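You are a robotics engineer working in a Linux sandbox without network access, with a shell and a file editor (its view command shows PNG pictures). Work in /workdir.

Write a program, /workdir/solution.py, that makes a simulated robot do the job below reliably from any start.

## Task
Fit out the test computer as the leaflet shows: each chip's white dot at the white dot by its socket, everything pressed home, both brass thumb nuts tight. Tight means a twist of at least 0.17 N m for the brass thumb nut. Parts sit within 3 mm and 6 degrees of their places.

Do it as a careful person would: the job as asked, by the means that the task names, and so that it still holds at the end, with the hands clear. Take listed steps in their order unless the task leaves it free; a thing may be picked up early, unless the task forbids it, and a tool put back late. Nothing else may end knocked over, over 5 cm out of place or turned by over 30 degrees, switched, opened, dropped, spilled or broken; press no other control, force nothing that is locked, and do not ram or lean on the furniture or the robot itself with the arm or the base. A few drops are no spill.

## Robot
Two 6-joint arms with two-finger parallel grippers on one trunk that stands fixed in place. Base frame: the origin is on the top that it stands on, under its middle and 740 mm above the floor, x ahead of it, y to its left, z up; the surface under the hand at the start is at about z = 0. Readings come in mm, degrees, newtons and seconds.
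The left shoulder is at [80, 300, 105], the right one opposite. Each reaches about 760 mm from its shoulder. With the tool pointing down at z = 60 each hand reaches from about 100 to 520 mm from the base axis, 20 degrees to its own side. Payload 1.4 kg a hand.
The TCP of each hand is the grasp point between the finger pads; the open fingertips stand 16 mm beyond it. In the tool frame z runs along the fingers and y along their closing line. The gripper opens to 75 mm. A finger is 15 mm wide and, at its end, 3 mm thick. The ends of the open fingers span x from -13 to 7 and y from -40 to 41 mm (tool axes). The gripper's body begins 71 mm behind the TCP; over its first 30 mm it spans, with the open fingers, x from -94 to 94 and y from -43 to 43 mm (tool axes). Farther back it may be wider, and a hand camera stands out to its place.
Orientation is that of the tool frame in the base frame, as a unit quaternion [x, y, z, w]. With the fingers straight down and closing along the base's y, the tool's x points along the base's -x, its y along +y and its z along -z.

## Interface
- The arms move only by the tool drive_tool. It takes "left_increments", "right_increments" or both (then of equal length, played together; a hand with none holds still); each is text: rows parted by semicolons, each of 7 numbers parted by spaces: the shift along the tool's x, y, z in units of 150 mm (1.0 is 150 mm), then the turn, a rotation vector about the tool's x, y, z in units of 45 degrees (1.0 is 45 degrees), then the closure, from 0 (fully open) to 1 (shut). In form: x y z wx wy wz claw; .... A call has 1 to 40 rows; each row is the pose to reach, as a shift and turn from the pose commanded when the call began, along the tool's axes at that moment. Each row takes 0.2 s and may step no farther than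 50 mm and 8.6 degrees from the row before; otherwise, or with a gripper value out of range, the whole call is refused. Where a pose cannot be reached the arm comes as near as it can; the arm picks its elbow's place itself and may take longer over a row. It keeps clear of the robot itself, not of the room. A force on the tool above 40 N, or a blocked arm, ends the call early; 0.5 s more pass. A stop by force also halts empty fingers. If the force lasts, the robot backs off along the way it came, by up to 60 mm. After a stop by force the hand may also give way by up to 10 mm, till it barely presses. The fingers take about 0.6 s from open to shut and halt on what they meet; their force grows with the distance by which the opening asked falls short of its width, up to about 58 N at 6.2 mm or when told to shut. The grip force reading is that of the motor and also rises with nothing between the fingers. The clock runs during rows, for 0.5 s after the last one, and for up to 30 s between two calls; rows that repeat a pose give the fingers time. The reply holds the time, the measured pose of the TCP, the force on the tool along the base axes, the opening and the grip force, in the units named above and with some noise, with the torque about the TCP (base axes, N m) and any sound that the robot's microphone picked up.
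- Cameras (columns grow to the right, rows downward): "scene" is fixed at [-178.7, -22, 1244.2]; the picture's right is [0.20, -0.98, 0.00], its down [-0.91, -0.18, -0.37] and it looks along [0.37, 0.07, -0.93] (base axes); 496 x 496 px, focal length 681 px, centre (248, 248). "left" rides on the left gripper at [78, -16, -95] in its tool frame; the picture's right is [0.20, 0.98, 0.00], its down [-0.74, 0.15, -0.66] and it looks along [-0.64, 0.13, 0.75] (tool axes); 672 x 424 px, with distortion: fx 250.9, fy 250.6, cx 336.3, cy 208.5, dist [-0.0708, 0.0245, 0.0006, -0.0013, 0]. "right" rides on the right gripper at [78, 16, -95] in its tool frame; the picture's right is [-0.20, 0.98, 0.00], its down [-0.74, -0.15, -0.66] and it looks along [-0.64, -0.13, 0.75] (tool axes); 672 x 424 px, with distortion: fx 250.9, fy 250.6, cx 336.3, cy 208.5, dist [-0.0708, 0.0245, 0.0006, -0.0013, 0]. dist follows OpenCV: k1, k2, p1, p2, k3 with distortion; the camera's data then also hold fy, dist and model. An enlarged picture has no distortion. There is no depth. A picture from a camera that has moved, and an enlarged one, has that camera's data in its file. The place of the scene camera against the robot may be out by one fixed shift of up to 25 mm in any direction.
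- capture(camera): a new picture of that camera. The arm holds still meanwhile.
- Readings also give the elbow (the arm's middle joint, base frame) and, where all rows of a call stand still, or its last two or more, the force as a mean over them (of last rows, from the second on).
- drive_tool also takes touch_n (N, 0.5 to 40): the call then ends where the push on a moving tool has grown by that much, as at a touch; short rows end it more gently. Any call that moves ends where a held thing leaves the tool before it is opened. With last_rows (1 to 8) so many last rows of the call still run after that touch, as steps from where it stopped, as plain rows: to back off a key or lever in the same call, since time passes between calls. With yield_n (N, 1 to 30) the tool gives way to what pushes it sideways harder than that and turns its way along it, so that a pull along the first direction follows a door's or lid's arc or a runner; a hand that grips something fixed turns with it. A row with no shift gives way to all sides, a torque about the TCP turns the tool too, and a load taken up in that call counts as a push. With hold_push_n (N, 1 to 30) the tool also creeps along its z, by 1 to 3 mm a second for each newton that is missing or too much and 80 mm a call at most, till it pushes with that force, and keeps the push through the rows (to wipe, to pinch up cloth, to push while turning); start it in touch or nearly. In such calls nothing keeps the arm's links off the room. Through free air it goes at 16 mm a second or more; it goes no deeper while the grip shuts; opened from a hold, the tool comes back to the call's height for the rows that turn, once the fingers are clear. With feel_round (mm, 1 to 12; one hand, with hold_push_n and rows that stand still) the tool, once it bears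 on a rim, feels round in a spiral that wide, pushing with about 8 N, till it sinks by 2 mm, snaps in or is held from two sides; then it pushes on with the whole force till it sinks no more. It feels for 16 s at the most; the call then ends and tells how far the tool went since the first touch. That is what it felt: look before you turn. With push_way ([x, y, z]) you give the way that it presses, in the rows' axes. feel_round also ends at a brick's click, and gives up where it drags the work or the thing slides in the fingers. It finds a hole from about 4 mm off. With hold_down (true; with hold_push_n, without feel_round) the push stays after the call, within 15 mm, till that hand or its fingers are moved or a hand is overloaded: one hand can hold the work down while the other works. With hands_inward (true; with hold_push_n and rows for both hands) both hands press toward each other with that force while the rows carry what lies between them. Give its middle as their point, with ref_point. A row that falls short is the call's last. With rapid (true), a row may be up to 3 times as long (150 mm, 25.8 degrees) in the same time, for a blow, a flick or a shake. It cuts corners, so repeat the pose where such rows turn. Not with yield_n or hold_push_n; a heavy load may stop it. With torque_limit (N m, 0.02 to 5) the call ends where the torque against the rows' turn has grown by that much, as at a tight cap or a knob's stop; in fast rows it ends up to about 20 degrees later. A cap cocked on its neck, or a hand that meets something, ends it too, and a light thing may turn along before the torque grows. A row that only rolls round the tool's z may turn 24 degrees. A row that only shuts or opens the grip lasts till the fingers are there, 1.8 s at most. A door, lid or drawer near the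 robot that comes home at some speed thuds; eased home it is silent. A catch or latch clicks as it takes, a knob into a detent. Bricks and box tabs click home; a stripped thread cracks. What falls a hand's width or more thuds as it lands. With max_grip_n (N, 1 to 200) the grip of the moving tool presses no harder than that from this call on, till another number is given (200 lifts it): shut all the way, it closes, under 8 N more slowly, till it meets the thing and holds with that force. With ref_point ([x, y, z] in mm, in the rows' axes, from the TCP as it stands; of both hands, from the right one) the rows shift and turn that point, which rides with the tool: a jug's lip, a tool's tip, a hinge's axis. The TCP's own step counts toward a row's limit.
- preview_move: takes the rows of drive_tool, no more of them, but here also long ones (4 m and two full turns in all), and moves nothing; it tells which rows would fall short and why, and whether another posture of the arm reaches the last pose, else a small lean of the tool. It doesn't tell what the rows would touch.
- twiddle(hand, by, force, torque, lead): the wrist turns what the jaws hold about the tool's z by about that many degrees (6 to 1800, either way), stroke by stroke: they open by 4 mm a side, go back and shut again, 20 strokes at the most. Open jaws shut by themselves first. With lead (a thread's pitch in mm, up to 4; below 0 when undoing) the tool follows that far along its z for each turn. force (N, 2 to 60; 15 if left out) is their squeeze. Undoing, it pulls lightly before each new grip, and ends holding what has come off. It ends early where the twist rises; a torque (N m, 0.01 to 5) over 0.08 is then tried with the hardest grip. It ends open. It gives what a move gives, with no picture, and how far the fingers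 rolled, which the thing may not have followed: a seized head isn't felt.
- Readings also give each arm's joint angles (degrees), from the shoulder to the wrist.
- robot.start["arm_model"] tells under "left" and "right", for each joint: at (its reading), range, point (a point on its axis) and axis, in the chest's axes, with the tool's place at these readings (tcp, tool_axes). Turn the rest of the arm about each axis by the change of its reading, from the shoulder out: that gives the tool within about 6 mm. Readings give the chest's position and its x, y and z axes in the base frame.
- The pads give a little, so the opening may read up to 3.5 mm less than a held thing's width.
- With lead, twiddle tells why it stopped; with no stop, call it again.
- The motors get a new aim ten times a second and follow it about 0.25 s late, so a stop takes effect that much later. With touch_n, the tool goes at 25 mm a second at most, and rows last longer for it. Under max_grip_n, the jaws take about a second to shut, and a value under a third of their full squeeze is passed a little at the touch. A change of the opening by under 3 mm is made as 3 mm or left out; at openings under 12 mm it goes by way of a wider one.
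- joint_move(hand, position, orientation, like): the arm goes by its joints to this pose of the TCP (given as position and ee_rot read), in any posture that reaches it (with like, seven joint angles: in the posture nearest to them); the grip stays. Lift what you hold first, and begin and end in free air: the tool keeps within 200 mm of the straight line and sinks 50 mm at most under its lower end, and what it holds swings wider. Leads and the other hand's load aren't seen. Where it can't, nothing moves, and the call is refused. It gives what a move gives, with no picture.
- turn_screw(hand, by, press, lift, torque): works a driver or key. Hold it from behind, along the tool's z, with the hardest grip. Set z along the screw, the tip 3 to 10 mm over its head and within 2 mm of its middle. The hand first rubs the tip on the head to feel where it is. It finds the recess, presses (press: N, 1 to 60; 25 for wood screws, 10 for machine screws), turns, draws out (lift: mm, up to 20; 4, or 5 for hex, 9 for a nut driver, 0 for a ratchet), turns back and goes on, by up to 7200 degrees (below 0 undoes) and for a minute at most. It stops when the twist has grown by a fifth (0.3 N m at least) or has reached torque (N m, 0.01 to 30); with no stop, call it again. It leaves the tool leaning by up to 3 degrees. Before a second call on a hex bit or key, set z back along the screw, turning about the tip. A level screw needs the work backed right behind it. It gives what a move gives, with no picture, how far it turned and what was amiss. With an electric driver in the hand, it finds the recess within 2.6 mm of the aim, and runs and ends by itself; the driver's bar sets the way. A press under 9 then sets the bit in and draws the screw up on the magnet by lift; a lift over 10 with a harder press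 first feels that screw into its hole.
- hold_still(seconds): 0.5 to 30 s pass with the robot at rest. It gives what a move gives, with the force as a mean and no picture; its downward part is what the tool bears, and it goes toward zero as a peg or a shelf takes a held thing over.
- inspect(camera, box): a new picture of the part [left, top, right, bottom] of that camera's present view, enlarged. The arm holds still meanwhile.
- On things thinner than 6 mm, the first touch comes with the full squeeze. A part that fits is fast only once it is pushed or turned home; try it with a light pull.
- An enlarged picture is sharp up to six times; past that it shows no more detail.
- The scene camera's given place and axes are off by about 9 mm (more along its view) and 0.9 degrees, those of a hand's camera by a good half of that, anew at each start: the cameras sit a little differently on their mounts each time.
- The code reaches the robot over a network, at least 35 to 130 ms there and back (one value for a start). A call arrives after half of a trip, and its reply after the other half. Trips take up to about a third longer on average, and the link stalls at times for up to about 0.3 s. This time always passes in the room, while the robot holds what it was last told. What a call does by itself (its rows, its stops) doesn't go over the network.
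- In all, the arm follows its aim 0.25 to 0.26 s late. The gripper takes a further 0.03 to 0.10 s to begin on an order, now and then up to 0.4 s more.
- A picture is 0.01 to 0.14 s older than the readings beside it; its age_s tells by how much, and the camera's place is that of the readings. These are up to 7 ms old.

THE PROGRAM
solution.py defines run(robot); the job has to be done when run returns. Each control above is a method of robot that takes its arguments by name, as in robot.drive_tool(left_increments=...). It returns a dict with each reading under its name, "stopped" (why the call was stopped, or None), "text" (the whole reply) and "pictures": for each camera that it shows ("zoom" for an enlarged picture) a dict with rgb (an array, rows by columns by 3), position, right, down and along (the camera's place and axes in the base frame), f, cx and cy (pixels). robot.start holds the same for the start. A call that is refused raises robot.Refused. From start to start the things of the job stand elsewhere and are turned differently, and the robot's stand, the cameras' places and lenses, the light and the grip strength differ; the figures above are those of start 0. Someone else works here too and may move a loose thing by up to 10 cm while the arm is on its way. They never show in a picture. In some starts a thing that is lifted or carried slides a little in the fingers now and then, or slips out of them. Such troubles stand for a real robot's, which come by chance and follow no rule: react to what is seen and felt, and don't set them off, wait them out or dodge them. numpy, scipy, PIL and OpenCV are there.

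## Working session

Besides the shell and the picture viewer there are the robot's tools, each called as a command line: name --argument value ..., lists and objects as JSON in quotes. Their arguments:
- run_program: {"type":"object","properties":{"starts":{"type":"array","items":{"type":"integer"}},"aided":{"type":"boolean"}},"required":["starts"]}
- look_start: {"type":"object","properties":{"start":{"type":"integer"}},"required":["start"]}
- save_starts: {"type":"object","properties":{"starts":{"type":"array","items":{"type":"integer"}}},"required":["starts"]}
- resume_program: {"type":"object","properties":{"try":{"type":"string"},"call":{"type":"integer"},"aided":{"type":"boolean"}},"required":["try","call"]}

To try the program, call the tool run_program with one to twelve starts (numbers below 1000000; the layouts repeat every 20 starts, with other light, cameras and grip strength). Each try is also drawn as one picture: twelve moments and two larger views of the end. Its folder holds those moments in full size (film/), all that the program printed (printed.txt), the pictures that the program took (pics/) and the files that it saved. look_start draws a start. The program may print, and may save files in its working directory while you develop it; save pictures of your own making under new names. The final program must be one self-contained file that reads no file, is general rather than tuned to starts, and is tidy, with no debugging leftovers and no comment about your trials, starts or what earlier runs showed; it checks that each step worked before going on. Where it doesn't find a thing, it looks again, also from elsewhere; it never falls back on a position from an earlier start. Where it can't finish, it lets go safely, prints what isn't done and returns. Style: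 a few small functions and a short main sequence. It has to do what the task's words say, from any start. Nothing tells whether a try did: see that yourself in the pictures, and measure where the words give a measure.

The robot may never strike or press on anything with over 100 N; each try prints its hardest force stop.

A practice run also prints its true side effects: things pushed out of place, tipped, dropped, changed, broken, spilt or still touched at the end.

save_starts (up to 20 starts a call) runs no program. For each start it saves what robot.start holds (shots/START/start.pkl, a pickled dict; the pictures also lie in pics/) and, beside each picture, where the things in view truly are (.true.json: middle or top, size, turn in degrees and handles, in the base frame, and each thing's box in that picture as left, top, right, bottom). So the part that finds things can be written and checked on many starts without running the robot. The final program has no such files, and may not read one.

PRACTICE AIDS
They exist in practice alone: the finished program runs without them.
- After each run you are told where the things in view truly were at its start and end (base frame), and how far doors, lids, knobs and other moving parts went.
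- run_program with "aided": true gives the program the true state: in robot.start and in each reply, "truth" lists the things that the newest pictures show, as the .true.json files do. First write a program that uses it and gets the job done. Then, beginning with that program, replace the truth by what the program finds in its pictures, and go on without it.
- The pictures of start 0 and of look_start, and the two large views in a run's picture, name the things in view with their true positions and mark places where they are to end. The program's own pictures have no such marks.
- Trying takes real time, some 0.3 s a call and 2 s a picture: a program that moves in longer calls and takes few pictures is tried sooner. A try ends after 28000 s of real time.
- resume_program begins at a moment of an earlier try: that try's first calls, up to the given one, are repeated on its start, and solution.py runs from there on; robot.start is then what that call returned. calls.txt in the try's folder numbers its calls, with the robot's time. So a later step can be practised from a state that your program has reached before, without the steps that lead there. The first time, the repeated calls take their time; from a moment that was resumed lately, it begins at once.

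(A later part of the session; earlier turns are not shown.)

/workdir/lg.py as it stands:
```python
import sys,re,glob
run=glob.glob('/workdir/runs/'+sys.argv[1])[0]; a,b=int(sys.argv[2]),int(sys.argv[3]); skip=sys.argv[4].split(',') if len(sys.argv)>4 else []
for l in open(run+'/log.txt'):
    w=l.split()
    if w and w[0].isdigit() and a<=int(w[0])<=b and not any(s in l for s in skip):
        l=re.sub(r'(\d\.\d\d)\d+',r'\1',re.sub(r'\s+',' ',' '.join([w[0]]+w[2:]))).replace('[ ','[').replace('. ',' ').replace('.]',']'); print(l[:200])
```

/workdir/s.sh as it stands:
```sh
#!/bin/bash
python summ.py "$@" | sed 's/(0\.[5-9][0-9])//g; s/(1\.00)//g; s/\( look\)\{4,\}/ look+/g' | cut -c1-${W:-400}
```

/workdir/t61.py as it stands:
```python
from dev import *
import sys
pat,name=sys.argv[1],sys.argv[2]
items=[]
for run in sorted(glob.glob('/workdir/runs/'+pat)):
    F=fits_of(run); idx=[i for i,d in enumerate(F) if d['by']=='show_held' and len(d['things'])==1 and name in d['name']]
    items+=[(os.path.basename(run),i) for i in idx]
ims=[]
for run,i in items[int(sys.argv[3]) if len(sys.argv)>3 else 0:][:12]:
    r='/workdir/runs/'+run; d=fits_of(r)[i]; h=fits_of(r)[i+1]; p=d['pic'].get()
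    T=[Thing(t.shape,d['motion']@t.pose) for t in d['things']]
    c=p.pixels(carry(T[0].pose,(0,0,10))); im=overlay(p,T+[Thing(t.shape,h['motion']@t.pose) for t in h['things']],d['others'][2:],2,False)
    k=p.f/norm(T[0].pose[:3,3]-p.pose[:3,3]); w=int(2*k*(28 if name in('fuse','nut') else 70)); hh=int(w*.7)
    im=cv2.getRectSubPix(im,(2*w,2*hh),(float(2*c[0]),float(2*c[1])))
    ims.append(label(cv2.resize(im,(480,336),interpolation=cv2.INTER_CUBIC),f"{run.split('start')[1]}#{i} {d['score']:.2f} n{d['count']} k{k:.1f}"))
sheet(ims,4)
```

run_program --starts '[9,10,11,12,13,14,15,16,17,18,19,28]' --aided true

```text
start 9: the program ran to its end; ended at 2491 s after 1232 calls; force stops 0; side effects: none; picture: runs/064_start9/film.png
truly, at the start (base frame, mm): card clamp bar middle [466.0, 159.0, 4.0], turned 174.0 degrees; processor chip middle [240.0, 222.0, 16.0], turned -90.0 degrees; video chip middle [330.0, 263.0, 16.0], turned 90.0 degrees; test rom chip middle [240.0, 296.0, 16.0], turned 90.0 degrees; test rom chip middle [285.0, 289.0, 16.0], turned -90.0 degrees; clock chip middle [285.0, 221.0, 18.0], turned -90.0 degrees; heat sink middle [340.0, 380.0, 6.0], turned 10.0 degrees; blade fuse middle [363.0, 181.0, 3.0], turned -69.0 degrees; memory module middle [208.0, -200.0, 20.0], turned -102.0 degrees; memory module middle [235.0, -206.0, 20.0], turned -102.0 degrees; memory module middle [262.0, -211.0, 20.0], turned -102.0 degrees; blue plug-in card middle [331.0, -225.0, 41.0], turned -102.0 degrees; yellow plug-in card middle [364.0, -232.0, 41.0], turned -102.0 degrees; red plug-in card middle [297.0, -219.0, 41.0], turned -102.0 degrees; brass thumb nut middle [456.0, -41.0, 7.0], turned 53.0 degrees; brass thumb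 nut middle [453.0, -93.0, 7.0], turned -10.0 degrees
truly, at the end (base frame, mm): card clamp bar middle [343.0, 101.0, 92.0], turned -84.0 degrees; processor chip middle [257.0, 124.0, 20.0], turned -84.0 degrees; video chip middle [265.0, 52.0, 20.0], turned -84.0 degrees; clock chip middle [217.0, 124.0, 23.0], turned -83.0 degrees; heat sink middle [265.0, 52.0, 29.0], turned -84.0 degrees; blade fuse middle [231.0, 16.0, 27.0], turned 96.0 degrees; blade fuse middle [226.0, 58.0, 27.0], turned -84.0 degrees; memory module middle [372.0, -20.0, 29.0], turned -84.0 degrees; memory module middle [396.0, -17.0, 29.0], turned -84.0 degrees; blue plug-in card middle [317.0, 97.0, 52.0], turned -84.0 degrees; brass thumb nut middle [474.0, -165.0, 7.0], turned -5.0 degrees; card holder middle [276.0, -214.0, 11.0], turned -102.0 degrees; control panel middle [355.0, -438.0, 28.0], turned 0.0 degrees; chip holder middle [315.0, 255.0, 8.0], turned -90.0 degrees; panel rest middle [355.0, -438.0, 13.0], turned 0.0 degrees; test computer board middle [304.0, 41.0, 51.0], turned -84.0 degrees
stopped the thumb nut can't be fitted (the arm was stopped on its way)
steps done 16
calls 1232 robot s 2491 real 2282 (in calls 1452) cpu 312

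start 10: the program ran to its end; ended at 1500 s after 731 calls; force stops 0; side effects: none; picture: runs/064_start10/film.png
truly, at the start (base frame, mm): card clamp bar middle [467.0, 375.0, 4.0], turned 6.0 degrees; processor chip middle [123.0, 545.0, 16.0], turned -96.0 degrees; video chip middle [217.0, 575.0, 16.0], turned 84.0 degrees; test rom chip middle [131.0, 618.0, 16.0], turned 84.0 degrees; test rom chip middle [175.0, 606.0, 16.0], turned -96.0 degrees; clock chip middle [168.0, 539.0, 18.0], turned -96.0 degrees; heat sink middle [132.0, 379.0, 6.0], turned 172.0 degrees; blade fuse middle [134.0, 691.0, 3.0], turned -45.0 degrees; blade fuse middle [227.0, 492.0, 4.0], turned -166.0 degrees; memory module middle [181.0, 64.0, 20.0], turned -86.0 degrees; memory module middle [209.0, 66.0, 20.0], turned -86.0 degrees; memory module middle [237.0, 68.0, 20.0], turned -86.0 degrees; memory module middle [265.0, 71.0, 20.0], turned -86.0 degrees; blue plug-in card middle [334.0, 76.0, 41.0], turned -86.0 degrees; yellow plug-in card middle [368.0, 78.0, 41.0], turned -86.0 degrees; red plug-in card middle [301.0, 73.0, 41.0], turned -86.0 degrees
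truly, at the end (base frame, mm): card clamp bar middle [467.0, 375.0, 4.0], turned 6.0 degrees; processor chip middle [277.0, 418.0, 20.0], turned -90.0 degrees; video chip middle [277.0, 346.0, 20.0], turned -90.0 degrees; test rom chip middle [261.0, 303.0, 25.0], turned -3.0 degrees; test rom chip middle [277.0, 284.0, 20.0], turned -90.0 degrees; clock chip middle [168.0, 539.0, 18.0], turned -96.0 degrees; heat sink middle [132.0, 379.0, 6.0], turned 172.0 degrees; blade fuse middle [134.0, 691.0, 3.0], turned -45.0 degrees; blade fuse middle [227.0, 492.0, 4.0], turned -166.0 degrees; memory module middle [181.0, 64.0, 20.0], turned -86.0 degrees; memory module middle [209.0, 66.0, 20.0], turned -86.0 degrees; memory module middle [237.0, 68.0, 20.0], turned -86.0 degrees; memory module middle [265.0, 71.0, 20.0], turned -86.0 degrees; blue plug-in card middle [334.0, 76.0, 41.0], turned -86.0 degrees; yellow plug-in card middle [368.0, 78.0, 41.0], turned -86.0 degrees; red plug-in card middle [301.0, 73.0, 41.0], turned -86.0 degrees
stopped the ROM can't be fitted (no ROM is in sight)
steps done 3
calls 731 robot s 1500 real 1501 (in calls 581) cpu 294

start 11: the program ran to its end; ended at 2767 s after 1300 calls; force stops 1, the hardest at 40 N; side effects: none; picture: runs/064_start11/film.png
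truly, at the start (base frame, mm): card clamp bar middle [83.0, 100.0, 4.0], turned 127.0 degrees; processor chip middle [172.0, 376.0, 16.0], turned -83.0 degrees; video chip middle [257.0, 427.0, 16.0], turned 97.0 degrees; test rom chip middle [164.0, 449.0, 16.0], turned 97.0 degrees; test rom chip middle [209.0, 448.0, 16.0], turned -83.0 degrees; clock chip middle [217.0, 380.0, 18.0], turned -83.0 degrees; heat sink middle [413.0, 299.0, 6.0], turned -165.0 degrees; blade fuse middle [-23.0, 412.0, 3.0], turned -52.0 degrees; blade fuse middle [126.0, 233.0, 3.0], turned 89.0 degrees; memory module middle [167.0, -54.0, 20.0], turned -108.0 degrees; memory module middle [194.0, -63.0, 20.0], turned -108.0 degrees; memory module middle [221.0, -71.0, 20.0], turned -108.0 degrees; memory module middle [247.0, -80.0, 20.0], turned -108.0 degrees; blue plug-in card middle [314.0, -101.0, 41.0], turned -108.0 degrees; yellow plug-in card middle [346.0, -111.0, 41.0], turned -108.0 degrees; red plug-in card middle [281.0, -91.0, 41.0], turned -108.0 degrees
truly, at the end (base frame, mm): card clamp bar middle [312.0, 235.0, 90.0], turned -90.0 degrees; processor chip middle [227.0, 268.0, 20.0], turned -90.0 degrees; test rom chip middle [227.0, 134.0, 20.0], turned -90.0 degrees; test rom chip middle [227.0, 83.0, 20.0], turned -90.0 degrees; clock chip middle [187.0, 272.0, 23.0], turned -90.0 degrees; heat sink middle [227.0, 196.0, 29.0], turned 90.0 degrees; blade fuse middle [189.0, 164.0, 27.0], turned -90.0 degrees; blade fuse middle [189.0, 207.0, 27.0], turned 90.0 degrees; memory module middle [350.0, 112.0, 29.0], turned -90.0 degrees; memory module middle [326.0, 112.0, 29.0], turned -90.0 degrees; memory module middle [302.0, 112.0, 29.0], turned -90.0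 degrees; memory module middle [278.0, 112.0, 29.0], turned -90.0 degrees; blue plug-in card middle [284.0, 235.0, 52.0], turned -90.0 degrees; yellow plug-in card middle [310.0, 235.0, 52.0], turned -90.0 degrees; red plug-in card middle [336.0, 235.0, 53.0], turned -90.0 degrees; brass thumb nut middle [360.0, 235.0, 101.0], turned 146.0 degrees
steps done 18
calls 1300 robot s 2767 real 2243 (in calls 1402) cpu 288

start 12: the program ran to its end; ended at 2422 s after 1137 calls; force stops 0; side effects: none; picture: runs/064_start12/film.png
truly, at the start (base frame, mm): card clamp bar middle [469.0, 103.0, 4.0], turned 22.0 degrees; processor chip middle [257.0, 223.0, 16.0], turned -89.0 degrees; video chip middle [346.0, 266.0, 16.0], turned 91.0 degrees; test rom chip middle [255.0, 297.0, 16.0], turned 91.0 degrees; test rom chip middle [300.0, 291.0, 16.0], turned -89.0 degrees; clock chip middle [302.0, 223.0, 18.0], turned -89.0 degrees; heat sink middle [365.0, 380.0, 6.0], turned -166.0 degrees; blade fuse middle [395.0, 259.0, 9.0], turned 137.0 degrees; blade fuse middle [296.0, 362.0, 3.0], turned 15.0 degrees; memory module middle [228.0, -255.0, 20.0], turned -83.0 degrees; memory module middle [256.0, -251.0, 20.0], turned -83.0 degrees; memory module middle [284.0, -248.0, 20.0], turned -83.0 degrees; memory module middle [311.0, -245.0, 20.0], turned -83.0 degrees; blue plug-in card middle [381.0, -236.0, 41.0], turned -83.0 degrees; yellow plug-in card middle [414.0, -232.0, 41.0], turned -83.0 degrees; red plug-in card middle [347.0, -240.0, 41.0], turned -83.0 degrees
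truly, at the end (base frame, mm): card clamp bar middle [362.0, 85.0, 90.0], turned 90.0 degrees; processor chip middle [277.0, 118.0, 20.0], turned -90.0 degrees; video chip middle [277.0, 46.0, 20.0], turned -90.0 degrees; test rom chip middle [277.0, -67.0, 20.0], turned -90.0 degrees; test rom chip middle [277.0, -16.0, 20.0], turned -90.0 degrees; clock chip middle [237.0, 122.0, 23.0], turned -90.0 degrees; heat sink middle [277.0, 46.0, 29.0], turned 90.0 degrees; blade fuse middle [239.0, 14.0, 27.0], turned 90.0 degrees; blade fuse middle [239.0, 56.0, 27.0], turned 90.0 degrees; memory module middle [328.0, -38.0, 29.0], turned -90.0 degrees; memory module middle [352.0, -38.0, 29.0], turned -90.0 degrees; memory module middle [376.0, -38.0, 29.0], turned -90.0 degrees; memory module middle [400.0, -38.0, 29.0], turned -90.0 degrees; blue plug-in card middle [334.0, 85.0, 52.0], turned -90.0 degrees; yellow plug-in card middle [360.0, 85.0, 52.0], turned -90.0 degrees; red plug-in card middle [386.0, 85.0, 52.0], turned -90.0 degrees
steps done 18
calls 1137 robot s 2422 real 2055 (in calls 1309) cpu 239

start 13: the program ran to its end; ended at 2044 s after 980 calls; force stops 0; side effects: none; picture: runs/064_start13/film.png
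truly, at the start (base frame, mm): card clamp bar middle [467.0, 111.0, 4.0], turned 20.0 degrees; processor chip middle [244.0, 211.0, 16.0], turned -86.0 degrees; video chip middle [331.0, 257.0, 16.0], turned 94.0 degrees; test rom chip middle [239.0, 284.0, 16.0], turned 94.0 degrees; test rom chip middle [285.0, 280.0, 16.0], turned -86.0 degrees; clock chip middle [289.0, 212.0, 18.0], turned -86.0 degrees; heat sink middle [474.0, 253.0, 6.0], turned -95.0 degrees; blade fuse middle [256.0, 391.0, 3.0], turned -31.0 degrees; blade fuse middle [164.0, 208.0, 3.0], turned -29.0 degrees; memory module middle [159.0, -190.0, 20.0], turned -86.0 degrees; memory module middle [187.0, -188.0, 20.0], turned -86.0 degrees; memory module middle [215.0, -186.0, 20.0], turned -86.0 degrees; memory module middle [242.0, -184.0, 20.0], turned -86.0 degrees; blue plug-in card middle [312.0, -179.0, 41.0], turned -86.0 degrees; yellow plug-in card middle [346.0, -177.0, 41.0], turned -86.0 degrees; red plug-in card middle [278.0, -181.0, 41.0], turned -86.0 degrees
truly, at the end (base frame, mm): card clamp bar middle [467.0, 111.0, 4.0], turned 20.0 degrees; processor chip middle [282.0, 99.0, 20.0], turned -101.0 degrees; video chip middle [268.0, 28.0, 20.0], turned -101.0 degrees; test rom chip middle [246.0, -83.0, 20.0], turned -101.0 degrees; test rom chip middle [256.0, -33.0, 20.0], turned -101.0 degrees; clock chip middle [244.0, 111.0, 23.0], turned -101.0 degrees; heat sink middle [263.0, 27.0, 30.0], turned 78.0 degrees; blade fuse middle [225.0, 4.0, 26.0], turned -101.0 degrees; blade fuse middle [233.0, 45.0, 26.0], turned -101.0 degrees; memory module middle [302.0, -64.0, 29.0], turned -101.0 degrees; memory module middle [325.0, -69.0, 29.0], turned -101.0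 degrees; memory module middle [349.0, -74.0, 29.0], turned -101.0 degrees; memory module middle [372.0, -78.0, 29.0], turned -101.0 degrees; blue plug-in card middle [303.0, -199.0, 41.0], turned -91.0 degrees; yellow plug-in card middle [337.0, -200.0, 41.0], turned -91.0 degrees; red plug-in card middle [383.0, 45.0, 52.0], turned -101.0 degrees
stopped the red card can't be fitted (no red card is in sight)
steps done 12
calls 980 robot s 2044 real 1695 (in calls 916) cpu 264

start 14: the program ran to its end; ended at 1495 s after 716 calls; force stops 0; side effects: none; picture: runs/064_start14/film.png
truly, at the start (base frame, mm): card clamp bar middle [453.0, 345.0, 4.0], turned 1.0 degrees; processor chip middle [180.0, 481.0, 16.0], turned -83.0 degrees; video chip middle [264.0, 532.0, 16.0], turned 97.0 degrees; test rom chip middle [171.0, 554.0, 16.0], turned 97.0 degrees; test rom chip middle [217.0, 553.0, 16.0], turned -83.0 degrees; clock chip middle [246.0, 465.0, 12.0], turned 102.0 degrees; heat sink middle [471.0, 219.0, 6.0], turned -169.0 degrees; blade fuse middle [479.0, 481.0, 3.0], turned 45.0 degrees; blade fuse middle [352.0, 514.0, 9.0], turned -11.0 degrees; memory module middle [121.0, 72.0, 20.0], turned -111.0 degrees; memory module middle [147.0, 62.0, 20.0], turned -111.0 degrees; memory module middle [173.0, 52.0, 20.0], turned -111.0 degrees; memory module middle [199.0, 42.0, 20.0], turned -111.0 degrees; blue plug-in card middle [264.0, 18.0, 41.0], turned -111.0 degrees; yellow plug-in card middle [296.0, 6.0, 41.0], turned -111.0 degrees; red plug-in card middle [232.0, 30.0, 41.0], turned -111.0 degrees
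truly, at the end (base frame, mm): card clamp bar middle [453.0, 345.0, 4.0], turned 1.0 degrees; processor chip middle [277.0, 368.0, 20.0], turned -90.0 degrees; video chip middle [277.0, 296.0, 20.0], turned -90.0 degrees; test rom chip middle [277.0, 183.0, 20.0], turned -90.0 degrees; clock chip middle [237.0, 372.0, 23.0], turned -91.0 degrees; heat sink middle [471.0, 219.0, 6.0], turned -169.0 degrees; blade fuse middle [349.0, 289.0, 24.0], turned 179.0 degrees; blade fuse middle [239.0, 306.0, 26.0], turned 90.0 degrees; memory module middle [121.0, 72.0, 20.0], turned -111.0 degrees; memory module middle [147.0, 62.0, 20.0], turned -111.0 degrees; memory module middle [173.0, 52.0, 20.0], turned -111.0 degrees; memory module middle [199.0, 42.0, 20.0], turned -111.0 degrees; blue plug-in card middle [264.0, 18.0, 41.0], turned -111.0 degrees; yellow plug-in card middle [296.0, 6.0, 41.0], turned -111.0 degrees; red plug-in card middle [232.0, 30.0, 41.0], turned -111.0 degrees; brass thumb nut middle [424.0, 96.0, 7.0], turned -43.0 degrees
stopped the fuse can't be fitted (no fuse is in sight)
steps done 6
calls 716 robot s 1495 real 1320 (in calls 575) cpu 210

start 15: the program ran to its end; ended at 1742 s after 862 calls; force stops 0; side effects: none; picture: runs/064_start15/film.png
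truly, at the start (base frame, mm): card clamp bar middle [151.0, 489.0, 4.0], turned -139.0 degrees; processor chip middle [245.0, 593.0, 16.0], turned -106.0 degrees; video chip middle [343.0, 607.0, 16.0], turned 74.0 degrees; test rom chip middle [265.0, 664.0, 16.0], turned 74.0 degrees; test rom chip middle [307.0, 645.0, 16.0], turned -106.0 degrees; clock chip middle [288.0, 580.0, 18.0], turned -106.0 degrees; heat sink middle [137.0, 336.0, 6.0], turned 92.0 degrees; blade fuse middle [474.0, 453.0, 3.0], turned 146.0 degrees; blade fuse middle [415.0, 595.0, 9.0], turned 28.0 degrees; memory module middle [108.0, 87.0, 20.0], turned -95.0 degrees; memory module middle [136.0, 85.0, 20.0], turned -95.0 degrees; memory module middle [163.0, 82.0, 20.0], turned -95.0 degrees; memory module middle [191.0, 80.0, 20.0], turned -95.0 degrees; blue plug-in card middle [261.0, 74.0, 41.0], turned -95.0 degrees; yellow plug-in card middle [295.0, 71.0, 41.0], turned -95.0 degrees; red plug-in card middle [227.0, 77.0, 41.0], turned -95.0 degrees
truly, at the end (base frame, mm): card clamp bar middle [151.0, 489.0, 4.0], turned -139.0 degrees; processor chip middle [277.0, 418.0, 20.0], turned -90.0 degrees; video chip middle [277.0, 346.0, 20.0], turned -90.0 degrees; test rom chip middle [277.0, 233.0, 20.0], turned -90.0 degrees; test rom chip middle [277.0, 284.0, 20.0], turned -90.0 degrees; clock chip middle [237.0, 422.0, 23.0], turned -90.0 degrees; heat sink middle [137.0, 336.0, 6.0], turned 92.0 degrees; blade fuse middle [239.0, 356.0, 26.0], turned -90.0 degrees; blade fuse middle [272.0, 380.0, 24.0], turned 9.0 degrees; memory module middle [108.0, 87.0, 20.0], turned -95.0 degrees; memory module middle [136.0, 85.0, 20.0], turned -95.0 degrees; memory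 module middle [163.0, 82.0, 20.0], turned -95.0 degrees; memory module middle [191.0, 80.0, 20.0], turned -95.0 degrees; blue plug-in card middle [261.0, 74.0, 41.0], turned -95.0 degrees; yellow plug-in card middle [295.0, 71.0, 41.0], turned -95.0 degrees; red plug-in card middle [227.0, 77.0, 41.0], turned -95.0 degrees
stopped the fuse can't be fitted (no fuse is in sight)
steps done 6
calls 862 robot s 1742 real 1509 (in calls 684) cpu 251

start 16: the program ran to its end; ended at 1741 s after 937 calls; force stops 0; side effects: none; picture: runs/064_start16/film.png
truly, at the start (base frame, mm): card clamp bar middle [477.0, 44.0, 4.0], turned 1.0 degrees; processor chip middle [233.0, 204.0, 16.0], turned -86.0 degrees; video chip middle [320.0, 251.0, 16.0], turned 94.0 degrees; test rom chip middle [228.0, 278.0, 16.0], turned 94.0 degrees; test rom chip middle [273.0, 274.0, 16.0], turned -86.0 degrees; clock chip middle [278.0, 206.0, 18.0], turned -86.0 degrees; heat sink middle [384.0, 363.0, 6.0], turned -144.0 degrees; blade fuse middle [482.0, -5.0, 11.0], turned 159.0 degrees; blade fuse middle [447.0, 106.0, 3.0], turned 5.0 degrees; memory module middle [166.0, -205.0, 20.0], turned -85.0 degrees; memory module middle [194.0, -202.0, 20.0], turned -85.0 degrees; memory module middle [222.0, -200.0, 20.0], turned -85.0 degrees; memory module middle [250.0, -197.0, 20.0], turned -85.0 degrees; blue plug-in card middle [319.0, -191.0, 41.0], turned -85.0 degrees; yellow plug-in card middle [353.0, -187.0, 41.0], turned -85.0 degrees; red plug-in card middle [285.0, -194.0, 41.0], turned -85.0 degrees
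truly, at the end (base frame, mm): card clamp bar middle [477.0, 44.0, 4.0], turned 1.0 degrees; processor chip middle [277.0, 118.0, 20.0], turned -90.0 degrees; video chip middle [277.0, 46.0, 20.0], turned -90.0 degrees; test rom chip middle [277.0, -67.0, 20.0], turned -90.0 degrees; test rom chip middle [277.0, -16.0, 20.0], turned -90.0 degrees; clock chip middle [237.0, 122.0, 22.0], turned -90.0 degrees; heat sink middle [384.0, 363.0, 6.0], turned -144.0 degrees; blade fuse middle [482.0, -5.0, 11.0], turned 159.0 degrees; blade fuse middle [239.0, 56.0, 26.0], turned -90.0 degrees; memory module middle [166.0, -205.0, 20.0], turned -85.0 degrees; memory module middle [194.0, -202.0, 20.0], turned -85.0 degrees; memory module middle [222.0, -200.0, 20.0], turned -85.0 degrees; memory module middle [250.0, -197.0, 20.0], turned -85.0 degrees; blue plug-in card middle [319.0, -191.0, 41.0], turned -85.0 degrees; yellow plug-in card middle [353.0, -187.0, 41.0], turned -85.0 degrees; red plug-in card middle [285.0, -194.0, 41.0], turned -85.0 degrees
stopped the fuse can't be fitted (the fuse is not where it was)
steps done 6
calls 937 robot s 1740 real 1735 (in calls 715) cpu 372

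start 17: the program ran to its end; ended at 2427 s after 1189 calls; force stops 0; side effects: none; picture: runs/064_start17/film.png
truly, at the start (base frame, mm): card clamp bar middle [451.0, 208.0, 4.0], turned 5.0 degrees; processor chip middle [197.0, 369.0, 16.0], turned -93.0 degrees; video chip middle [289.0, 404.0, 16.0], turned 87.0 degrees; test rom chip middle [201.0, 442.0, 16.0], turned 87.0 degrees; test rom chip middle [246.0, 433.0, 16.0], turned -93.0 degrees; clock chip middle [242.0, 365.0, 18.0], turned -93.0 degrees; heat sink middle [413.0, 514.0, 6.0], turned 10.0 degrees; blade fuse middle [418.0, 357.0, 3.0], turned -165.0 degrees; blade fuse middle [337.0, 498.0, 3.0], turned -59.0 degrees; memory module middle [165.0, -73.0, 20.0], turned -82.0 degrees; memory module middle [193.0, -69.0, 20.0], turned -82.0 degrees; memory module middle [221.0, -65.0, 20.0], turned -82.0 degrees; memory module middle [249.0, -61.0, 20.0], turned -82.0 degrees; blue plug-in card middle [318.0, -52.0, 41.0], turned -82.0 degrees; yellow plug-in card middle [351.0, -47.0, 41.0], turned -82.0 degrees; red plug-in card middle [284.0, -56.0, 41.0], turned -82.0 degrees
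truly, at the end (base frame, mm): card clamp bar middle [360.0, 235.0, 90.0], turned 90.0 degrees; processor chip middle [277.0, 268.0, 20.0], turned -90.0 degrees; video chip middle [277.0, 196.0, 20.0], turned -90.0 degrees; test rom chip middle [277.0, 134.0, 20.0], turned -90.0 degrees; test rom chip middle [277.0, 83.0, 20.0], turned -90.0 degrees; clock chip middle [237.0, 272.0, 23.0], turned -90.0 degrees; heat sink middle [277.0, 196.0, 29.0], turned -90.0 degrees; blade fuse middle [239.0, 206.0, 27.0], turned 90.0 degrees; blade fuse middle [239.0, 164.0, 27.0], turned -90.0 degrees; memory module middle [400.0, 112.0, 29.0], turned -90.0 degrees; memory module middle [376.0, 112.0, 29.0], turned -90.0 degrees; memory module middle [352.0, 112.0, 29.0], turned -90.0 degrees; memory module middle [328.0, 112.0, 29.0], turned -90.0 degrees; blue plug-in card middle [333.0, 235.0, 52.0], turned -90.0 degrees; yellow plug-in card middle [359.0, 235.0, 52.0], turned -90.0 degrees; red plug-in card middle [385.0, 235.0, 52.0], turned -90.0 degrees
steps done 18
calls 1189 robot s 2427 real 2001 (in calls 1261) cpu 235

start 18: the program ran to its end; ended at 1526 s after 741 calls; force stops 0; side effects: none; picture: runs/064_start18/film.png
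truly, at the start (base frame, mm): card clamp bar middle [469.0, 451.0, 4.0], turned -16.0 degrees; processor chip middle [240.0, 522.0, 16.0], turned -90.0 degrees; video chip middle [330.0, 563.0, 16.0], turned 90.0 degrees; test rom chip middle [240.0, 596.0, 16.0], turned 90.0 degrees; test rom chip middle [285.0, 589.0, 16.0], turned -90.0 degrees; clock chip middle [285.0, 521.0, 18.0], turned -90.0 degrees; heat sink middle [153.0, 441.0, 6.0], turned 42.0 degrees; blade fuse middle [461.0, 554.0, 3.0], turned -167.0 degrees; blade fuse middle [382.0, 699.0, 3.0], turned -23.0 degrees; memory module middle [198.0, 71.0, 20.0], turned -87.0 degrees; memory module middle [226.0, 73.0, 20.0], turned -87.0 degrees; memory module middle [254.0, 74.0, 20.0], turned -87.0 degrees; memory module middle [282.0, 76.0, 20.0], turned -87.0 degrees; blue plug-in card middle [351.0, 79.0, 41.0], turned -87.0 degrees; yellow plug-in card middle [385.0, 81.0, 41.0], turned -87.0 degrees; red plug-in card middle [317.0, 77.0, 41.0], turned -87.0 degrees
truly, at the end (base frame, mm): card clamp bar middle [469.0, 451.0, 4.0], turned -16.0 degrees; processor chip middle [277.0, 418.0, 20.0], turned -90.0 degrees; video chip middle [277.0, 346.0, 20.0], turned -90.0 degrees; test rom chip middle [277.0, 284.0, 20.0], turned -90.0 degrees; test rom chip middle [277.0, 233.0, 20.0], turned -90.0 degrees; clock chip middle [237.0, 422.0, 23.0], turned -90.0 degrees; heat sink middle [153.0, 441.0, 6.0], turned 42.0 degrees; blade fuse middle [239.0, 356.0, 26.0], turned -90.0 degrees; blade fuse middle [321.0, 388.0, 24.0], turned -63.0 degrees; memory module middle [198.0, 71.0, 20.0], turned -87.0 degrees; memory module middle [226.0, 73.0, 20.0], turned -87.0 degrees; memory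 module middle [254.0, 74.0, 20.0], turned -87.0 degrees; memory module middle [282.0, 76.0, 20.0], turned -87.0 degrees; blue plug-in card middle [351.0, 79.0, 41.0], turned -87.0 degrees; yellow plug-in card middle [385.0, 81.0, 41.0], turned -87.0 degrees; red plug-in card middle [317.0, 77.0, 41.0], turned -87.0 degrees
stopped the fuse can't be fitted (no fuse is in sight)
steps done 6
calls 741 robot s 1526 real 1308 (in calls 597) cpu 201

start 19: the program ran to its end; ended at 2193 s after 1025 calls; force stops 0; side effects: none; picture: runs/064_start19/film.png
truly, at the start (base frame, mm): card clamp bar middle [427.0, 225.0, 4.0], turned -14.0 degrees; processor chip middle [73.0, 457.0, 16.0], turned -88.0 degrees; video chip middle [162.0, 500.0, 16.0], turned 92.0 degrees; test rom chip middle [71.0, 531.0, 16.0], turned 92.0 degrees; test rom chip middle [116.0, 525.0, 16.0], turned -88.0 degrees; clock chip middle [118.0, 457.0, 18.0], turned -88.0 degrees; heat sink middle [304.0, 540.0, 6.0], turned -97.0 degrees; blade fuse middle [372.0, 481.0, 3.0], turned -97.0 degrees; blade fuse middle [110.0, 624.0, 3.0], turned -1.0 degrees; memory module middle [124.0, 62.0, 20.0], turned -100.0 degrees; memory module middle [152.0, 57.0, 20.0], turned -100.0 degrees; memory module middle [179.0, 52.0, 20.0], turned -100.0 degrees; memory module middle [207.0, 47.0, 20.0], turned -100.0 degrees; blue plug-in card middle [276.0, 36.0, 41.0], turned -100.0 degrees; yellow plug-in card middle [309.0, 30.0, 41.0], turned -100.0 degrees; red plug-in card middle [242.0, 41.0, 41.0], turned -100.0 degrees
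truly, at the end (base frame, mm): card clamp bar middle [311.0, 335.0, 90.0], turned 90.0 degrees; processor chip middle [227.0, 368.0, 20.0], turned -90.0 degrees; video chip middle [227.0, 296.0, 20.0], turned -90.0 degrees; test rom chip middle [227.0, 234.0, 20.0], turned -90.0 degrees; test rom chip middle [227.0, 183.0, 20.0], turned -90.0 degrees; clock chip middle [187.0, 372.0, 22.0], turned -90.0 degrees; heat sink middle [225.0, 294.0, 31.0], turned 90.0 degrees; blade fuse middle [189.0, 306.0, 27.0], turned 90.0 degrees; blade fuse middle [189.0, 264.0, 27.0], turned -90.0 degrees; memory module middle [350.0, 212.0, 29.0], turned -90.0 degrees; memory module middle [326.0, 212.0, 29.0], turned -90.0 degrees; memory module middle [302.0, 212.0, 29.0], turned -90.0 degrees; memory module middle [278.0, 212.0, 29.0], turned -90.0 degrees; blue plug-in card middle [284.0, 335.0, 52.0], turned -90.0 degrees; yellow plug-in card middle [310.0, 335.0, 52.0], turned -90.0 degrees; red plug-in card middle [336.0, 335.0, 52.0], turned -90.0 degrees
steps done 18
calls 1025 robot s 2193 real 1801 (in calls 1141) cpu 193

start 28: the program ran to its end; ended at 2738 s after 1365 calls; force stops 1, the hardest at 40 N; side effects: none; picture: runs/064_start28/film.png
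truly, at the start (base frame, mm): card clamp bar middle [472.0, 277.0, 4.0], turned 11.0 degrees; processor chip middle [240.0, 422.0, 16.0], turned -90.0 degrees; video chip middle [330.0, 463.0, 16.0], turned 90.0 degrees; test rom chip middle [240.0, 496.0, 16.0], turned 90.0 degrees; test rom chip middle [285.0, 489.0, 16.0], turned -90.0 degrees; clock chip middle [305.0, 407.0, 12.0], turned 106.0 degrees; heat sink middle [463.0, 471.0, 6.0], turned -91.0 degrees; blade fuse middle [328.0, 574.0, 3.0], turned -137.0 degrees; blade fuse middle [273.0, 568.0, 3.0], turned 95.0 degrees; memory module middle [218.0, -53.0, 20.0], turned -76.0 degrees; memory module middle [245.0, -46.0, 20.0], turned -76.0 degrees; memory module middle [272.0, -40.0, 20.0], turned -76.0 degrees; memory module middle [300.0, -33.0, 20.0], turned -76.0 degrees; blue plug-in card middle [367.0, -17.0, 41.0], turned -76.0 degrees; yellow plug-in card middle [400.0, -9.0, 41.0], turned -76.0 degrees; red plug-in card middle [334.0, -25.0, 41.0], turned -76.0 degrees
truly, at the end (base frame, mm): card clamp bar middle [360.0, 284.0, 90.0], turned 90.0 degrees; processor chip middle [279.0, 316.0, 23.0], turned -85.0 degrees; video chip middle [277.0, 246.0, 20.0], turned -90.0 degrees; test rom chip middle [277.0, 184.0, 20.0], turned -90.0 degrees; test rom chip middle [277.0, 133.0, 20.0], turned -90.0 degrees; clock chip middle [237.0, 322.0, 23.0], turned -90.0 degrees; heat sink middle [277.0, 246.0, 29.0], turned -90.0 degrees; blade fuse middle [239.0, 256.0, 27.0], turned -90.0 degrees; blade fuse middle [239.0, 214.0, 27.0], turned 90.0 degrees; memory module middle [400.0, 162.0, 29.0], turned -90.0 degrees; memory module middle [376.0, 162.0, 29.0], turned -90.0 degrees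; memory module middle [352.0, 162.0, 29.0], turned -90.0 degrees; memory module middle [328.0, 162.0, 29.0], turned -90.0 degrees; blue plug-in card middle [334.0, 285.0, 52.0], turned -90.0 degrees; yellow plug-in card middle [360.0, 285.0, 52.0], turned -90.0 degrees; red plug-in card middle [386.0, 285.0, 52.0], turned -90.0 degrees
steps done 18
calls 1365 robot s 2738 real 2235 (in calls 1443) cpu 260
```

```bash
cd /workdir; W=1100 ./s.sh '064_*' | grep -v "#[0-9]* [a-zA-Z]* [LR] t-\?[0-9]*\( H([-0-9.,]*)\)\?\( SLID\|\.\)*\( p[0-9.]*=[-0-9./]*\)\? \(s-\?0.[0-9]\(([0-9.]*)\)\? \?\)*$" | sed 's/\( s-\?0.[0-9]\)\{4,\}/ s+/g; s/\( T-\?0.0[0-9]\)\{3,\}/ T0+/g; s/\( look+ !!@[0-9]* Trouble(.no [a-zA-Z ]* is in sight.)\)\{2,\}/ NOSIGHT+/g'
```

```text
== 064_start10
167 #2 ROM L t-10 <stopped in row 21 (left hand):@181> !!@181 Lost('the ROM is not where it was') look+ L t-38....... !!@283 Trouble("the ROM can't be lined up") look+ L t-10...... s0.1 s-0.1
397 #3 ROM !!@397 Trouble('no ROM is in sight') NOSIGHT+
== 064_start11
285 #5 fuse L(DRAG) t-0 look look L t-0 H(2.8,-3.6,4.6) stood-72 H(0.2,-0.6,2.7) stood-15 H(1.1,-1.1,3.8) stood-4 H(-0.4,-1.6,0.1)... p20=1.5/5.1 s0.4 s0.1
377 #6 fuse L(DRAG) t29 look+ L(relay) t10 L t-0 H(1.4,-1.4,1.8) stood-85 H(0.1,-0.3,-1.4) stood-27 H(-1.0,-0.1,-3.2) stood-3 H(-0.0,0.1,0.1).. p20=0.6/5.1 s0.4 s-0.1
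488 #7 heat L t-10 H(-0.6,1.0,0.8).. SLID... s0.6 s2.9 s2.3 s2.9 s2.8 !!@551 Trouble('the heat sink is not home') L t-0 H(-2.0,-2.1,-4.5) SLID... s1.4 s-0.7 s3.1 s1.7 s3.5 s2.9(0.48) !!@606 Trouble('the heat sink is not home') L t-0 H(-2.6,-0.3,3.4).. s1.7 s1.5 s1.8 s1.9 !!@654 Trouble('the heat sink is not home') L t-0 H(-1.2,1.8,-0.2).. s1.6 s-0.2 s-0.5
841 #12 red L t-10 H(-0.2,0.1,-0.2)...... <stopped in row 16 (left hand):@888> p26=6.7/4.6 H(0.1,12.6,-2.6).... p30=0.7/5.5 s0.4 s0.7
922 #13 yello L t-30 H(-0.4,-0.1,-0.2).... p26=-0.1/6.1 s1.5 s-0.9 s0.2
1005 #15 clamp L t-20 H(-0.7,0.7,-0.6)... p3.0=1.4/0.1 s2.0 s0.4 s-0.7
1043 #16 thumb L t-0 H(-1.3,0.5,-1.4)... p-4=6.8 stroke-202.5..22.5 s0.6 s0.3 s-1.0 T0+ s-1.2 s+ <stopped in row 30 (left hand):@1162> s0.0 T0.25 s-0.3 T0.33
1179 #17 thumb L t-0 H(-0.5,1.7,0.2)... p-4=5.7 stroke-135.0..120.0 s+ T0+ s-0.9 T0+ T0.14 T0.26 s-0.2 T0.43
== 064_start12
270 #5 fuse L t15 H(1.9,-1.7,2.6) stood-54 H(0.1,-0.6,3.0) stood-3 H(0.0,0.1,-0.1)... p20=0.4/5.9 s0.2 s0.6
325 #6 fuse L(relay) t-46 L t10 H(1.4,-1.6,2.5) stood-80 H(0.3,-0.8,3.5) stood-23 H(-0.2,0.0,-1.1) stood1 H(-0.2,-3.7,-1.7)?..... p20=2.4/5.3 s0.1 s-0.3
421 #7 heat L(relay) t-30 L t-0 H(0.3,5.1,5.2). SLID.. s0.2 s-0.3
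662 #13 yello R t-30 H(0.6,1.6,0.6)... p26=8.3/0.4 H(-0.1,0.1,-0.0)... p30=0.2/6.7 s0.3 s-0.2
764 #15 clamp L t-20 H(-0.1,-0.0,-0.2)... p3.0=1.0/-0.1 s1.6 s0.9
800 #16 thumb R t-46 H(-1.8,2.8,-2.1)... p-4=6.8 stroke-105.0..22.5 s1.0 s-0.3 s-0.3 T0+ T0.10 T0.05 T0.00 s+ <stopped in row 1 (right hand):@903> s+ <stopped in row 10 (right hand)@965> s-0.0 <stopped in row 17 (right hand)@972> s0.1 T0.12 T0.33 s-0.0 <stopped in row 7 (right hand):@988> T0+ s0.3 T0.07 T0.24
1005 #17 thumb R(relay) t15 L t-10 H(-0.9,0.7,-0.2)... p-4=6.3 stroke-142.5..82.5 s+ T0.17 T0.40 s-0.1 T0.16 T0.38
== 064_start13
279 #5 fuse L t-0 H(4.9,-0.2,0.1)? stood-108 H(1.4,-2.9,-2.4) stood-50 H(-1.3,0.6,-4.3) stood-4 H(-0.1,0.1,-0.4).. p20=-0.3/5.3 s0.1 s-0.1
358 #6 fuse L t-38 H(0.9,-1.5,-0.3) stood-49 H(-0.7,-1.3,-2.7) stood-3 H(-0.1,-0.2,0.2).... p20=-0.1/5.9 s0.7 s-0.1
422 #7 heat L t-0 H(-2.0,-0.5,-0.0)? SLID..... s-0.4 s-0.7(0.47)
629 #12 red R t-30 H(-0.1,0.1,-0.0).... <stopped in row 3 (right hand):@666> p26=6.6/6.4 H(4.5,4.7,-0.4).... p30=-0.8/6.0 s0.1 !!@705 Lost('the board, tray or rack is not where it was') L t20 !!@713 Lost('the red card is not where it was') look+ !!@771 Trouble('no red card is in sight') look+ NOROUTE@825 look !!@827 Trouble('no red card is in sight') look+ NOROUTE@879 !!@879 Trouble('no red card is in sight') look+ NOROUTE@899 look+ NOROUTE@928 NOROUTE@928 !!@928 Trouble('no red card is in sight') look+ NOROUTE@971 NOROUTE@971 look look look !!@978 Trouble('no red card is in sight')
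== 064_start14
268 #5 fuse L t10 H(-0.0,0.0,-0.0)? stood-96 H(6.9,-6.7,1.1) stood-35 H(-0.7,0.7,-3.7) stood-4 H(-0.1,0.3,-0.1).. p20=-0.4/5.2 s0.0 s0.2 L t-0 H(-0.3,-0.4,-0.6)... p20=1.0/4.9 s-0.1 s-0.9
374 #6 fuse L t15 H(3.9,-1.2,-0.8) stood-104 <stopped in row 4 (left hand): @403> !!@403 Lost('the fuse is not where it was') NOSIGHT+ look+ L(DRAG) t18 !!@659 Lost('the fuse is not where it was') look+ !!@714 Trouble('no fuse is in sight')
== 064_start15
260 #5 fuse L t-10 H(1.2,-0.5,-2.6) stood-104 H(2.5,-1.2,9.2) stood-53 H(3.2,0.7,12.4) stood-12 H(1.7,-7.0,18.4) stood-18 <stopped in row 3 (left hand): @339> !!@339 Lost('the fuse is not where it was') look+ L(relay) t-20 L t-0 H(0.0,-0.8,-0.1)? stood-78 H(1.4,-2.6,-1.1) stood-19 H(-0.6,0.7,-2.3) stood-2 H(0.2,0.1,-1.3)... p20=-0.7/5.0 s0.8 s0.5 L t-0 H(1.2,0.1,0.5).. p20=7.5/0.4 H(0.0,-0.1,0.0).. p24=0.8/5.1 s-0.1 s0.5
526 #6 fuse !!@526 Trouble('no fuse is in sight') NOSIGHT+
== 064_start16
333 #5 fuse L(DRAG) t0 look+ L t-0 H(1.6,-0.0,2.0) stood-106 H(0.6,-0.5,-1.1) stood-47 H(-1.1,0.2,-3.3) stood-3 H(-0.1,-0.0,-1.0)... p20=-0.4/5.9 s-0.2 s-0.1
490 #6 fuse R(DRAG) t11 !!@494 Lost('the fuse is not where it was') look+ !!@565 Trouble('no fuse is in sight') look+ R t-30 !!@635 Lost('the fuse is not where it was') NOSIGHT+ look+ R(DRAG) t17 !!@935 Lost('the fuse is not where it was')
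== 064_start17
195 #3 ROM L(relay) t-0 L t-0..... s0.3 s0.1
287 #5 fuse L t-0 H(2.6,-1.6,1.1) stood-68 H(-0.3,-0.3,0.8) stood-9 H(2.3,-0.9,7.3) stood-7 H(0.3,-0.0,1.0)... p20=-0.7/5.5 s0.5 s0.4
362 #6 fuse L t-10 H(0.7,-0.9,-0.2) stood-78 H(0.6,0.2,-1.5) stood-19 H(-0.5,-0.1,-2.5) stood-3 H(-0.1,-0.2,0.1).. p20=0.1/5.4 s0.3 s0.2
427 #7 heat L t-0 !!@438 Lost('the heat sink is not where it was') look look L t-10 H(-1.0,2.1,-0.8). SLID.. s3.4 s2.6 s2.2 s2.8 !!@498 Trouble('the heat sink is not home') L t-10 H(2.6,0.8,1.8)... s0.8 s0.2
576 #9 memor L t-0 H(1.9,-0.7,-0.1).... p22=7.1/0.4 H(0.1,0.2,0.3)... p26=6.4/0.2 H(-0.0,0.8,-0.1)..... p26=0.3/5.2 s-0.0 s0.4
658 #10 memor L t-0 H(1.9,4.5,0.8).... p22=1.7/0.4 H(0.1,-4.5,-0.3).... p26=6.2/-0.1 H(-0.1,-0.1,-0.3).... p26=0.7/4.5 s0.5 s-0.1
773 #12 red L t-10 H(2.0,0.4,0.2).... p26=7.5/0.3 H(0.2,0.1,0.1).. p30=0.1/5.9 s0.6 s0.1
826 #13 yello L t-10 H(2.0,0.5,0.3)... p26=8.3/0.1 H(-0.4,0.3,-0.2)... p30=0.4/6.1 s0.8 s0.4
881 #14 blue L t-10 H(1.7,0.5,0.2).... p26=-0.0/6.1 s-0.3(0.29) s1.0 s0.2
923 #15 clamp L t-0 H(1.0,0.9,-0.1)..... p3.0=1.3/0.1 s-0.3 s1.1 s0.5
967 #16 thumb L t-10 H(0.3,1.9,1.6) SLID... p-4=5.9 stroke-157.5..75.0 s+ T0.30 s-0.1 T0.45
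1075 #17 thumb L t-30 H(-1.9,3.8,-2.3)... SLID p-4=5.7 stroke-150.0..60.0 s+ T0.13 T0.30 s0.0 T0.47
== 064_start18
286 #5 fuse L t-0 H(2.7,-1.7,0.9) stood-77 H(0.0,-0.5,-3.2) stood-20 H(-0.8,-0.3,-1.8) stood-2 H(0.1,-0.2,-0.1)... p20=0.0/5.5 s0.5 s0.1 L t-0 H(0.2,0.1,0.0).... p20=0.2/6.0 s0.9 s1.1
397 #6 fuse L t-38 H(2.1,-2.2,-0.7) stood-40 !!@425 Lost('the fuse is not where it was') NOSIGHT+
== 064_start19
244 #4 clock L t-0... s0.2 s1.3 s0.4
281 #5 fuse L t-0 H(0.6,-1.7,0.5) stood-67 H(2.7,0.7,12.3) stood5 H(-2.4,-0.6,-13.8)... p20=-0.4/5.7 s-2.0 s0.1 s-0.5 L t-0 H(0.7,-0.1,1.1)... p20=0.1/7.1 s-2.1 s-2.0
379 #6 fuse L t-30 H(0.7,-1.5,0.3) stood-47 H(-0.2,-0.8,-3.7) stood-4 H(0.4,-0.5,2.0).. p20=-0.4/5.6 s0.6 s0.2
430 #7 heat L t-0 H(0.0,0.3,0.0)?... s-0.1 s0.6
540 #10 memor L t-0 H(0.3,-0.6,-0.5)... p22=1.8/4.4 s1.1 s0.3
766 #16 thumb L t-0 H(0.9,0.4,-4.3) SLID.... p-4=7.1 stroke-202.5..15.0 s1.4 s-0.4 s-0.6 T0+ s+ T0.29 s-0.0 T0.37
915 #17 thumb L t-0 H(1.8,0.7,1.0).. p-4=5.3 stroke-127.5..120.0 s0.8 s-0.6 s-0.7 s-1.0 s+ T0+ T0.17 T0.30 s-0.2 T0.24
== 064_start28
101 #0 proce L t-0.. s1.0 s2.0 s2.0(0.38) s2.6(0.43) s0.9 s1.7(0.46)
289 #5 fuse L t27 H(3.3,-0.5,-1.6) stood-106 H(1.1,-1.2,1.7) stood-44 H(-3.4,-1.4,-11.8) stood-12 H(-0.2,0.2,-1.0) stood-1 H(0.2,0.4,0.6)... p20=0.0/5.0 s0.1 s-0.0 L t-0 H(1.1,0.2,1.5)..... p20=6.8/0.2 H(0.0,-0.1,0.4).. p24=7.3/0.3 H(0.2,-0.0,0.5).. p24=7.4/-0.2 H(0.1,-0.0,0.6).. p24=6.1/1.4 H(0.3,-0.0,0.5)... p24=7.6/-0.2 H(-0.0,0.1,0.2).. p24=6.1/0.3 H(0.2,-0.2,0.5)... p24=0.8/5.2 s1.2 s1.5
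508 #6 fuse L(relay) t-30 !!@519 Lost('the fuse is not where it was') look look L(DRAG) t-0 look look L t-0 H(1.8,-2.8,0.8) stood-88 H(-0.0,-0.9,1.9) stood-30 H(0.9,0.7,1.5) stood-2 H(-0.0,0.2,0.2)?... p20=-0.2/5.2 s0.0 s-0.3
620 #7 heat L t-0 H(-2.3,2.6,-0.5) SLID... s3.2 s3.6 s3.1 s2.3 !!@672 Trouble('the heat sink is not home') L t-0 H(1.0,1.4,0.5). SLID... s2.1 s1.7 s2.3 s1.6 !!@729 Trouble('the heat sink is not home') L t-0 H(5.6,2.5,1.2) SLID... s1.2 s-0.1 s-0.1
988 #13 yello L t-20 H(0.5,-0.0,0.1).... p26=0.9/6.4 s1.1 s0.2
1032 #14 blue L t-10 H(1.1,0.2,0.2)... <stopped in row 11 (left hand):@1061> p26=0.8/6.6 s0.2(0.36) s0.7 s0.4
1072 #15 clamp L t-10 H(0.5,0.8,0.3)... p3.0=1.9/-0.1 s0.1 s1.0
1106 #16 thumb L t-10 H(-0.6,2.3,-1.7)... p-4=5.2 stroke-142.5..82.5 s1.1 s-0.6 s-0.3 T0+ s-0.2 s-0.8 s-1.0 s+ T0.22 T0.36 s-0.0 T0.19 T0.40
1255 #17 thumb L t-10 H(-0.9,1.6,-0.3)... p-4=6.1 stroke-150.0..82.5 s+ T0.13 T0.18 T0.38 s-0.0 T0.35
== 064_start9
279 #5 fuse L(DRAG) t7 look look L(DRAG) t5 look look look L t-0 H(2.0,-2.3,1.0) stood-106 H(0.4,0.5,-1.9) stood-48 H(-0.7,0.3,-3.6) stood-4 H(-0.2,0.1,-0.8).. p20=-0.3/5.5 s0.1 s0.3
392 #6 fuse L(DRAG) t15 look look L t15 H(1.8,-1.4,1.1) stood-73 H(2.2,-1.4,9.1) stood-22 H(1.4,0.1,6.1) stood-6 H(0.1,-0.1,0.2)?... p20=0.5/5.2 s-0.0 s0.1
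483 #7 heat L t-10 H(-1.2,2.4,1.8)?... s0.7 s3.9(0.46) s2.9 s1.3 s3.7(0.47) s3.1 !!@538 Trouble('the heat sink is not home') L t-0 H(1.1,0.9,-0.0).. s1.5 s0.3 s-0.2
738 #12 red R t-30 H(-0.4,0.1,-0.1)... p26=0.3/5.9 s1.1 s0.1
812 #14 blue R t-20 H(-0.5,5.3,-2.2).... p26=1.7/6.6 s1.7(0.44) s0.0 s-0.1
853 #15 clamp L t-20 H(0.9,-0.1,0.8)... p3.0=0.7/0.2 s-0.2 s1.1 s-0.3
890 #16 thumb R t-38 H(-1.1,1.3,-1.4)... p-4=6.2 stroke-105.0..22.5 s-0.2 s-0.7 <stopped in row 7 (right hand):@938> <None@939> s+ T0+ s+ T-0.10 T0+ s-0.1 T0+ s-1.7(0.41) T0+ T-0.11 T-0.03 T0.03 s-0.4 T0+ s-0.6(0.48) T0+ s-0.2 T-0.11 T-0.11 T0+ s-0.1 !!@1135 Trouble('a place is out of reach') L t-30 !!@1141 Lost('the thumb nut is not where it was') look+ R t-38 !!@1205 Trouble('the arm was stopped on its way') look look R t-46 !!@1218 Trouble('the arm was stopped on its way') R(DRAG) t-0 !!@1222 Trouble('the arm was stopped on its way') R t-38 !!@1226 Trouble('the arm was stopped on its way') R(DRAG) t-0 !!@1230 Trouble('the arm was stopped on its way')
```

```bash
cd /workdir && python lg.py 064_start19 430 470 candidate | grep -v "held \[" | cut -c1-200; python t61.py '064_*' sink
```

```text
430 fit#273 sight BOARD 0.68 n=585 [-2.4 1.7 -0.9 0 1 0.2] 0.8s
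430 fit#274 see_seated fuse 0.93 n=100 [0.1 0 0.2 -0.3 -0.8 -0.4] 0.2s
430 seen at seat 0.93 0.20 [0.15 0.04 0.18 -0.33 -0.79 -0.35]
430 CHECKPOINT
430 STEP 7 heat sink
430 MOVE heat sink left True grip 0.98 [298.51 549.66 -0.07 -0.26 -0.16 83.92] [-66.57 -250.34] tilt -1.40e-14 [1 0 19]
433 fit#275 sight heat sink 0.71 n=228 [4.4 -0.9 -0.2 -0.3 -0.2 0.2] 4.2s
435 fit#276 sight heat sink 0.77 n=448 [-0.2 -1.5 1.5 -0.3 0.3 -0 ] 3.2s
439 fit#277 sight heat sink 0.73 n=473 [0.4 -0.2 0.7 -0.1 -0 -0 ] 4.2s
440 gripped [-0.55 0 0.11 -0 -0.13 0 ] 18.3
445 fit#278 show_held heat sink 0.56 n=149 [-0.6 2.2 -13.2 0.8 -0 0.1] 2.7s
445 fit#279 show_held heat sink 0.00 n=0 [0 0 0 -0 0 -0] 0.8s
445 fit#280 show_held FINGERS 0.83 n=55 [-0 0 0.3 -0 -0 -0 ] 2.1s
445 SHOWN 0.0 0.83 [0.03 -0 0.35 0.02 0.03 -0.01]
447 fit#281 sight BOARD 0.79 n=406 [-0.2 1.6 -0.4 -0 -0.1 0.2] 0.8s
447 fit#282 see_held heat sink 0.80 n=465 [-0.5 -0.5 0.1 0.2 0.1 0.1] 0.5s
447 fit#283 see_held heat sink 0.80 n=461 [-0.5 -0.5 -0.1 0.6 0.1 0.2] 3.2s
447 miss [0.5 2.42 -10.94 -0.26 -0.69 -0.13] in hand [-0.5 -0.5 0.14 0.2 0.15 0.13]
452 fit#284 sight BOARD 0.77 n=497 [-0.1 -0.6 -0.1 0.1 0 -0.3] 0.5s
452 fit#285 see_held heat sink 0.77 n=465 [-0.4 -0.1 0.1 -0.1 0.2 0.1] 0.1s
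452 fit#286 see_held heat sink 0.88 n=455 [-0.3 -0.7 -0.3 0.6 0.2 0.2] 3.6s
452 miss [-0.57 -0.71 -0.48 0.56 0.02 -0.29] in hand [-0.37 -0.11 0.08 -0.1 0.22 0.07]
455 fit#287 sight BOARD 0.77 n=466 [-0.3 -0.2 -0.2 -0 -0 0 ] 0.6s
455 fit#288 see_held heat sink 0.80 n=460 [-0.7 -0.1 0.1 -0.1 0.2 0 ] 0.4s
455 fit#289 see_held heat sink 0.88 n=458 [-0.6 -0.5 -0.1 0.6 0.2 0.2] 4.1s
455 miss [0.36 0.09 0.28 0.07 -0.05 -0.02] in hand [-0.65 -0.12 0.15 -0.11 0.24 0.05]
468 fit#290 sight BOARD 0.73 n=398 [-0.2 1.3 0.4 0 0.3 0.3] 0.3s
468 fit#291 see_seated heat sink 0.72 n=320 [-1.1 0.3 -0.2 -0.3 -1.1 -0.2] 0.8s
468 seen at seat 0.72 -0.06 [-1.14 0.32 -0.21 -0.29 -1.1 -0.16]
470 fit#292 sight BOARD 0.68 n=462 [-0.1 1.9 -0.4 -0.1 0.1 0.2] 0.2s
470 fit#293 see_seated heat sink 0.84 n=495 [-0.2 -1.2 0.3 0.8 -3 0.2] 0.2s
470 seen at seat 0.83 0.61 [-0.24 -1.21 0.28 0.79 -3.03 0.19]
470 CHECKPOINT
470 STEP 8 memory module
470 MOVE memory module left True grip 0.94 [137.3 63.07 7.5 1.63 -1.91 -98.12] [220.73 155.43] tilt -1.40e-14 [1 -1.25 29 ]
```

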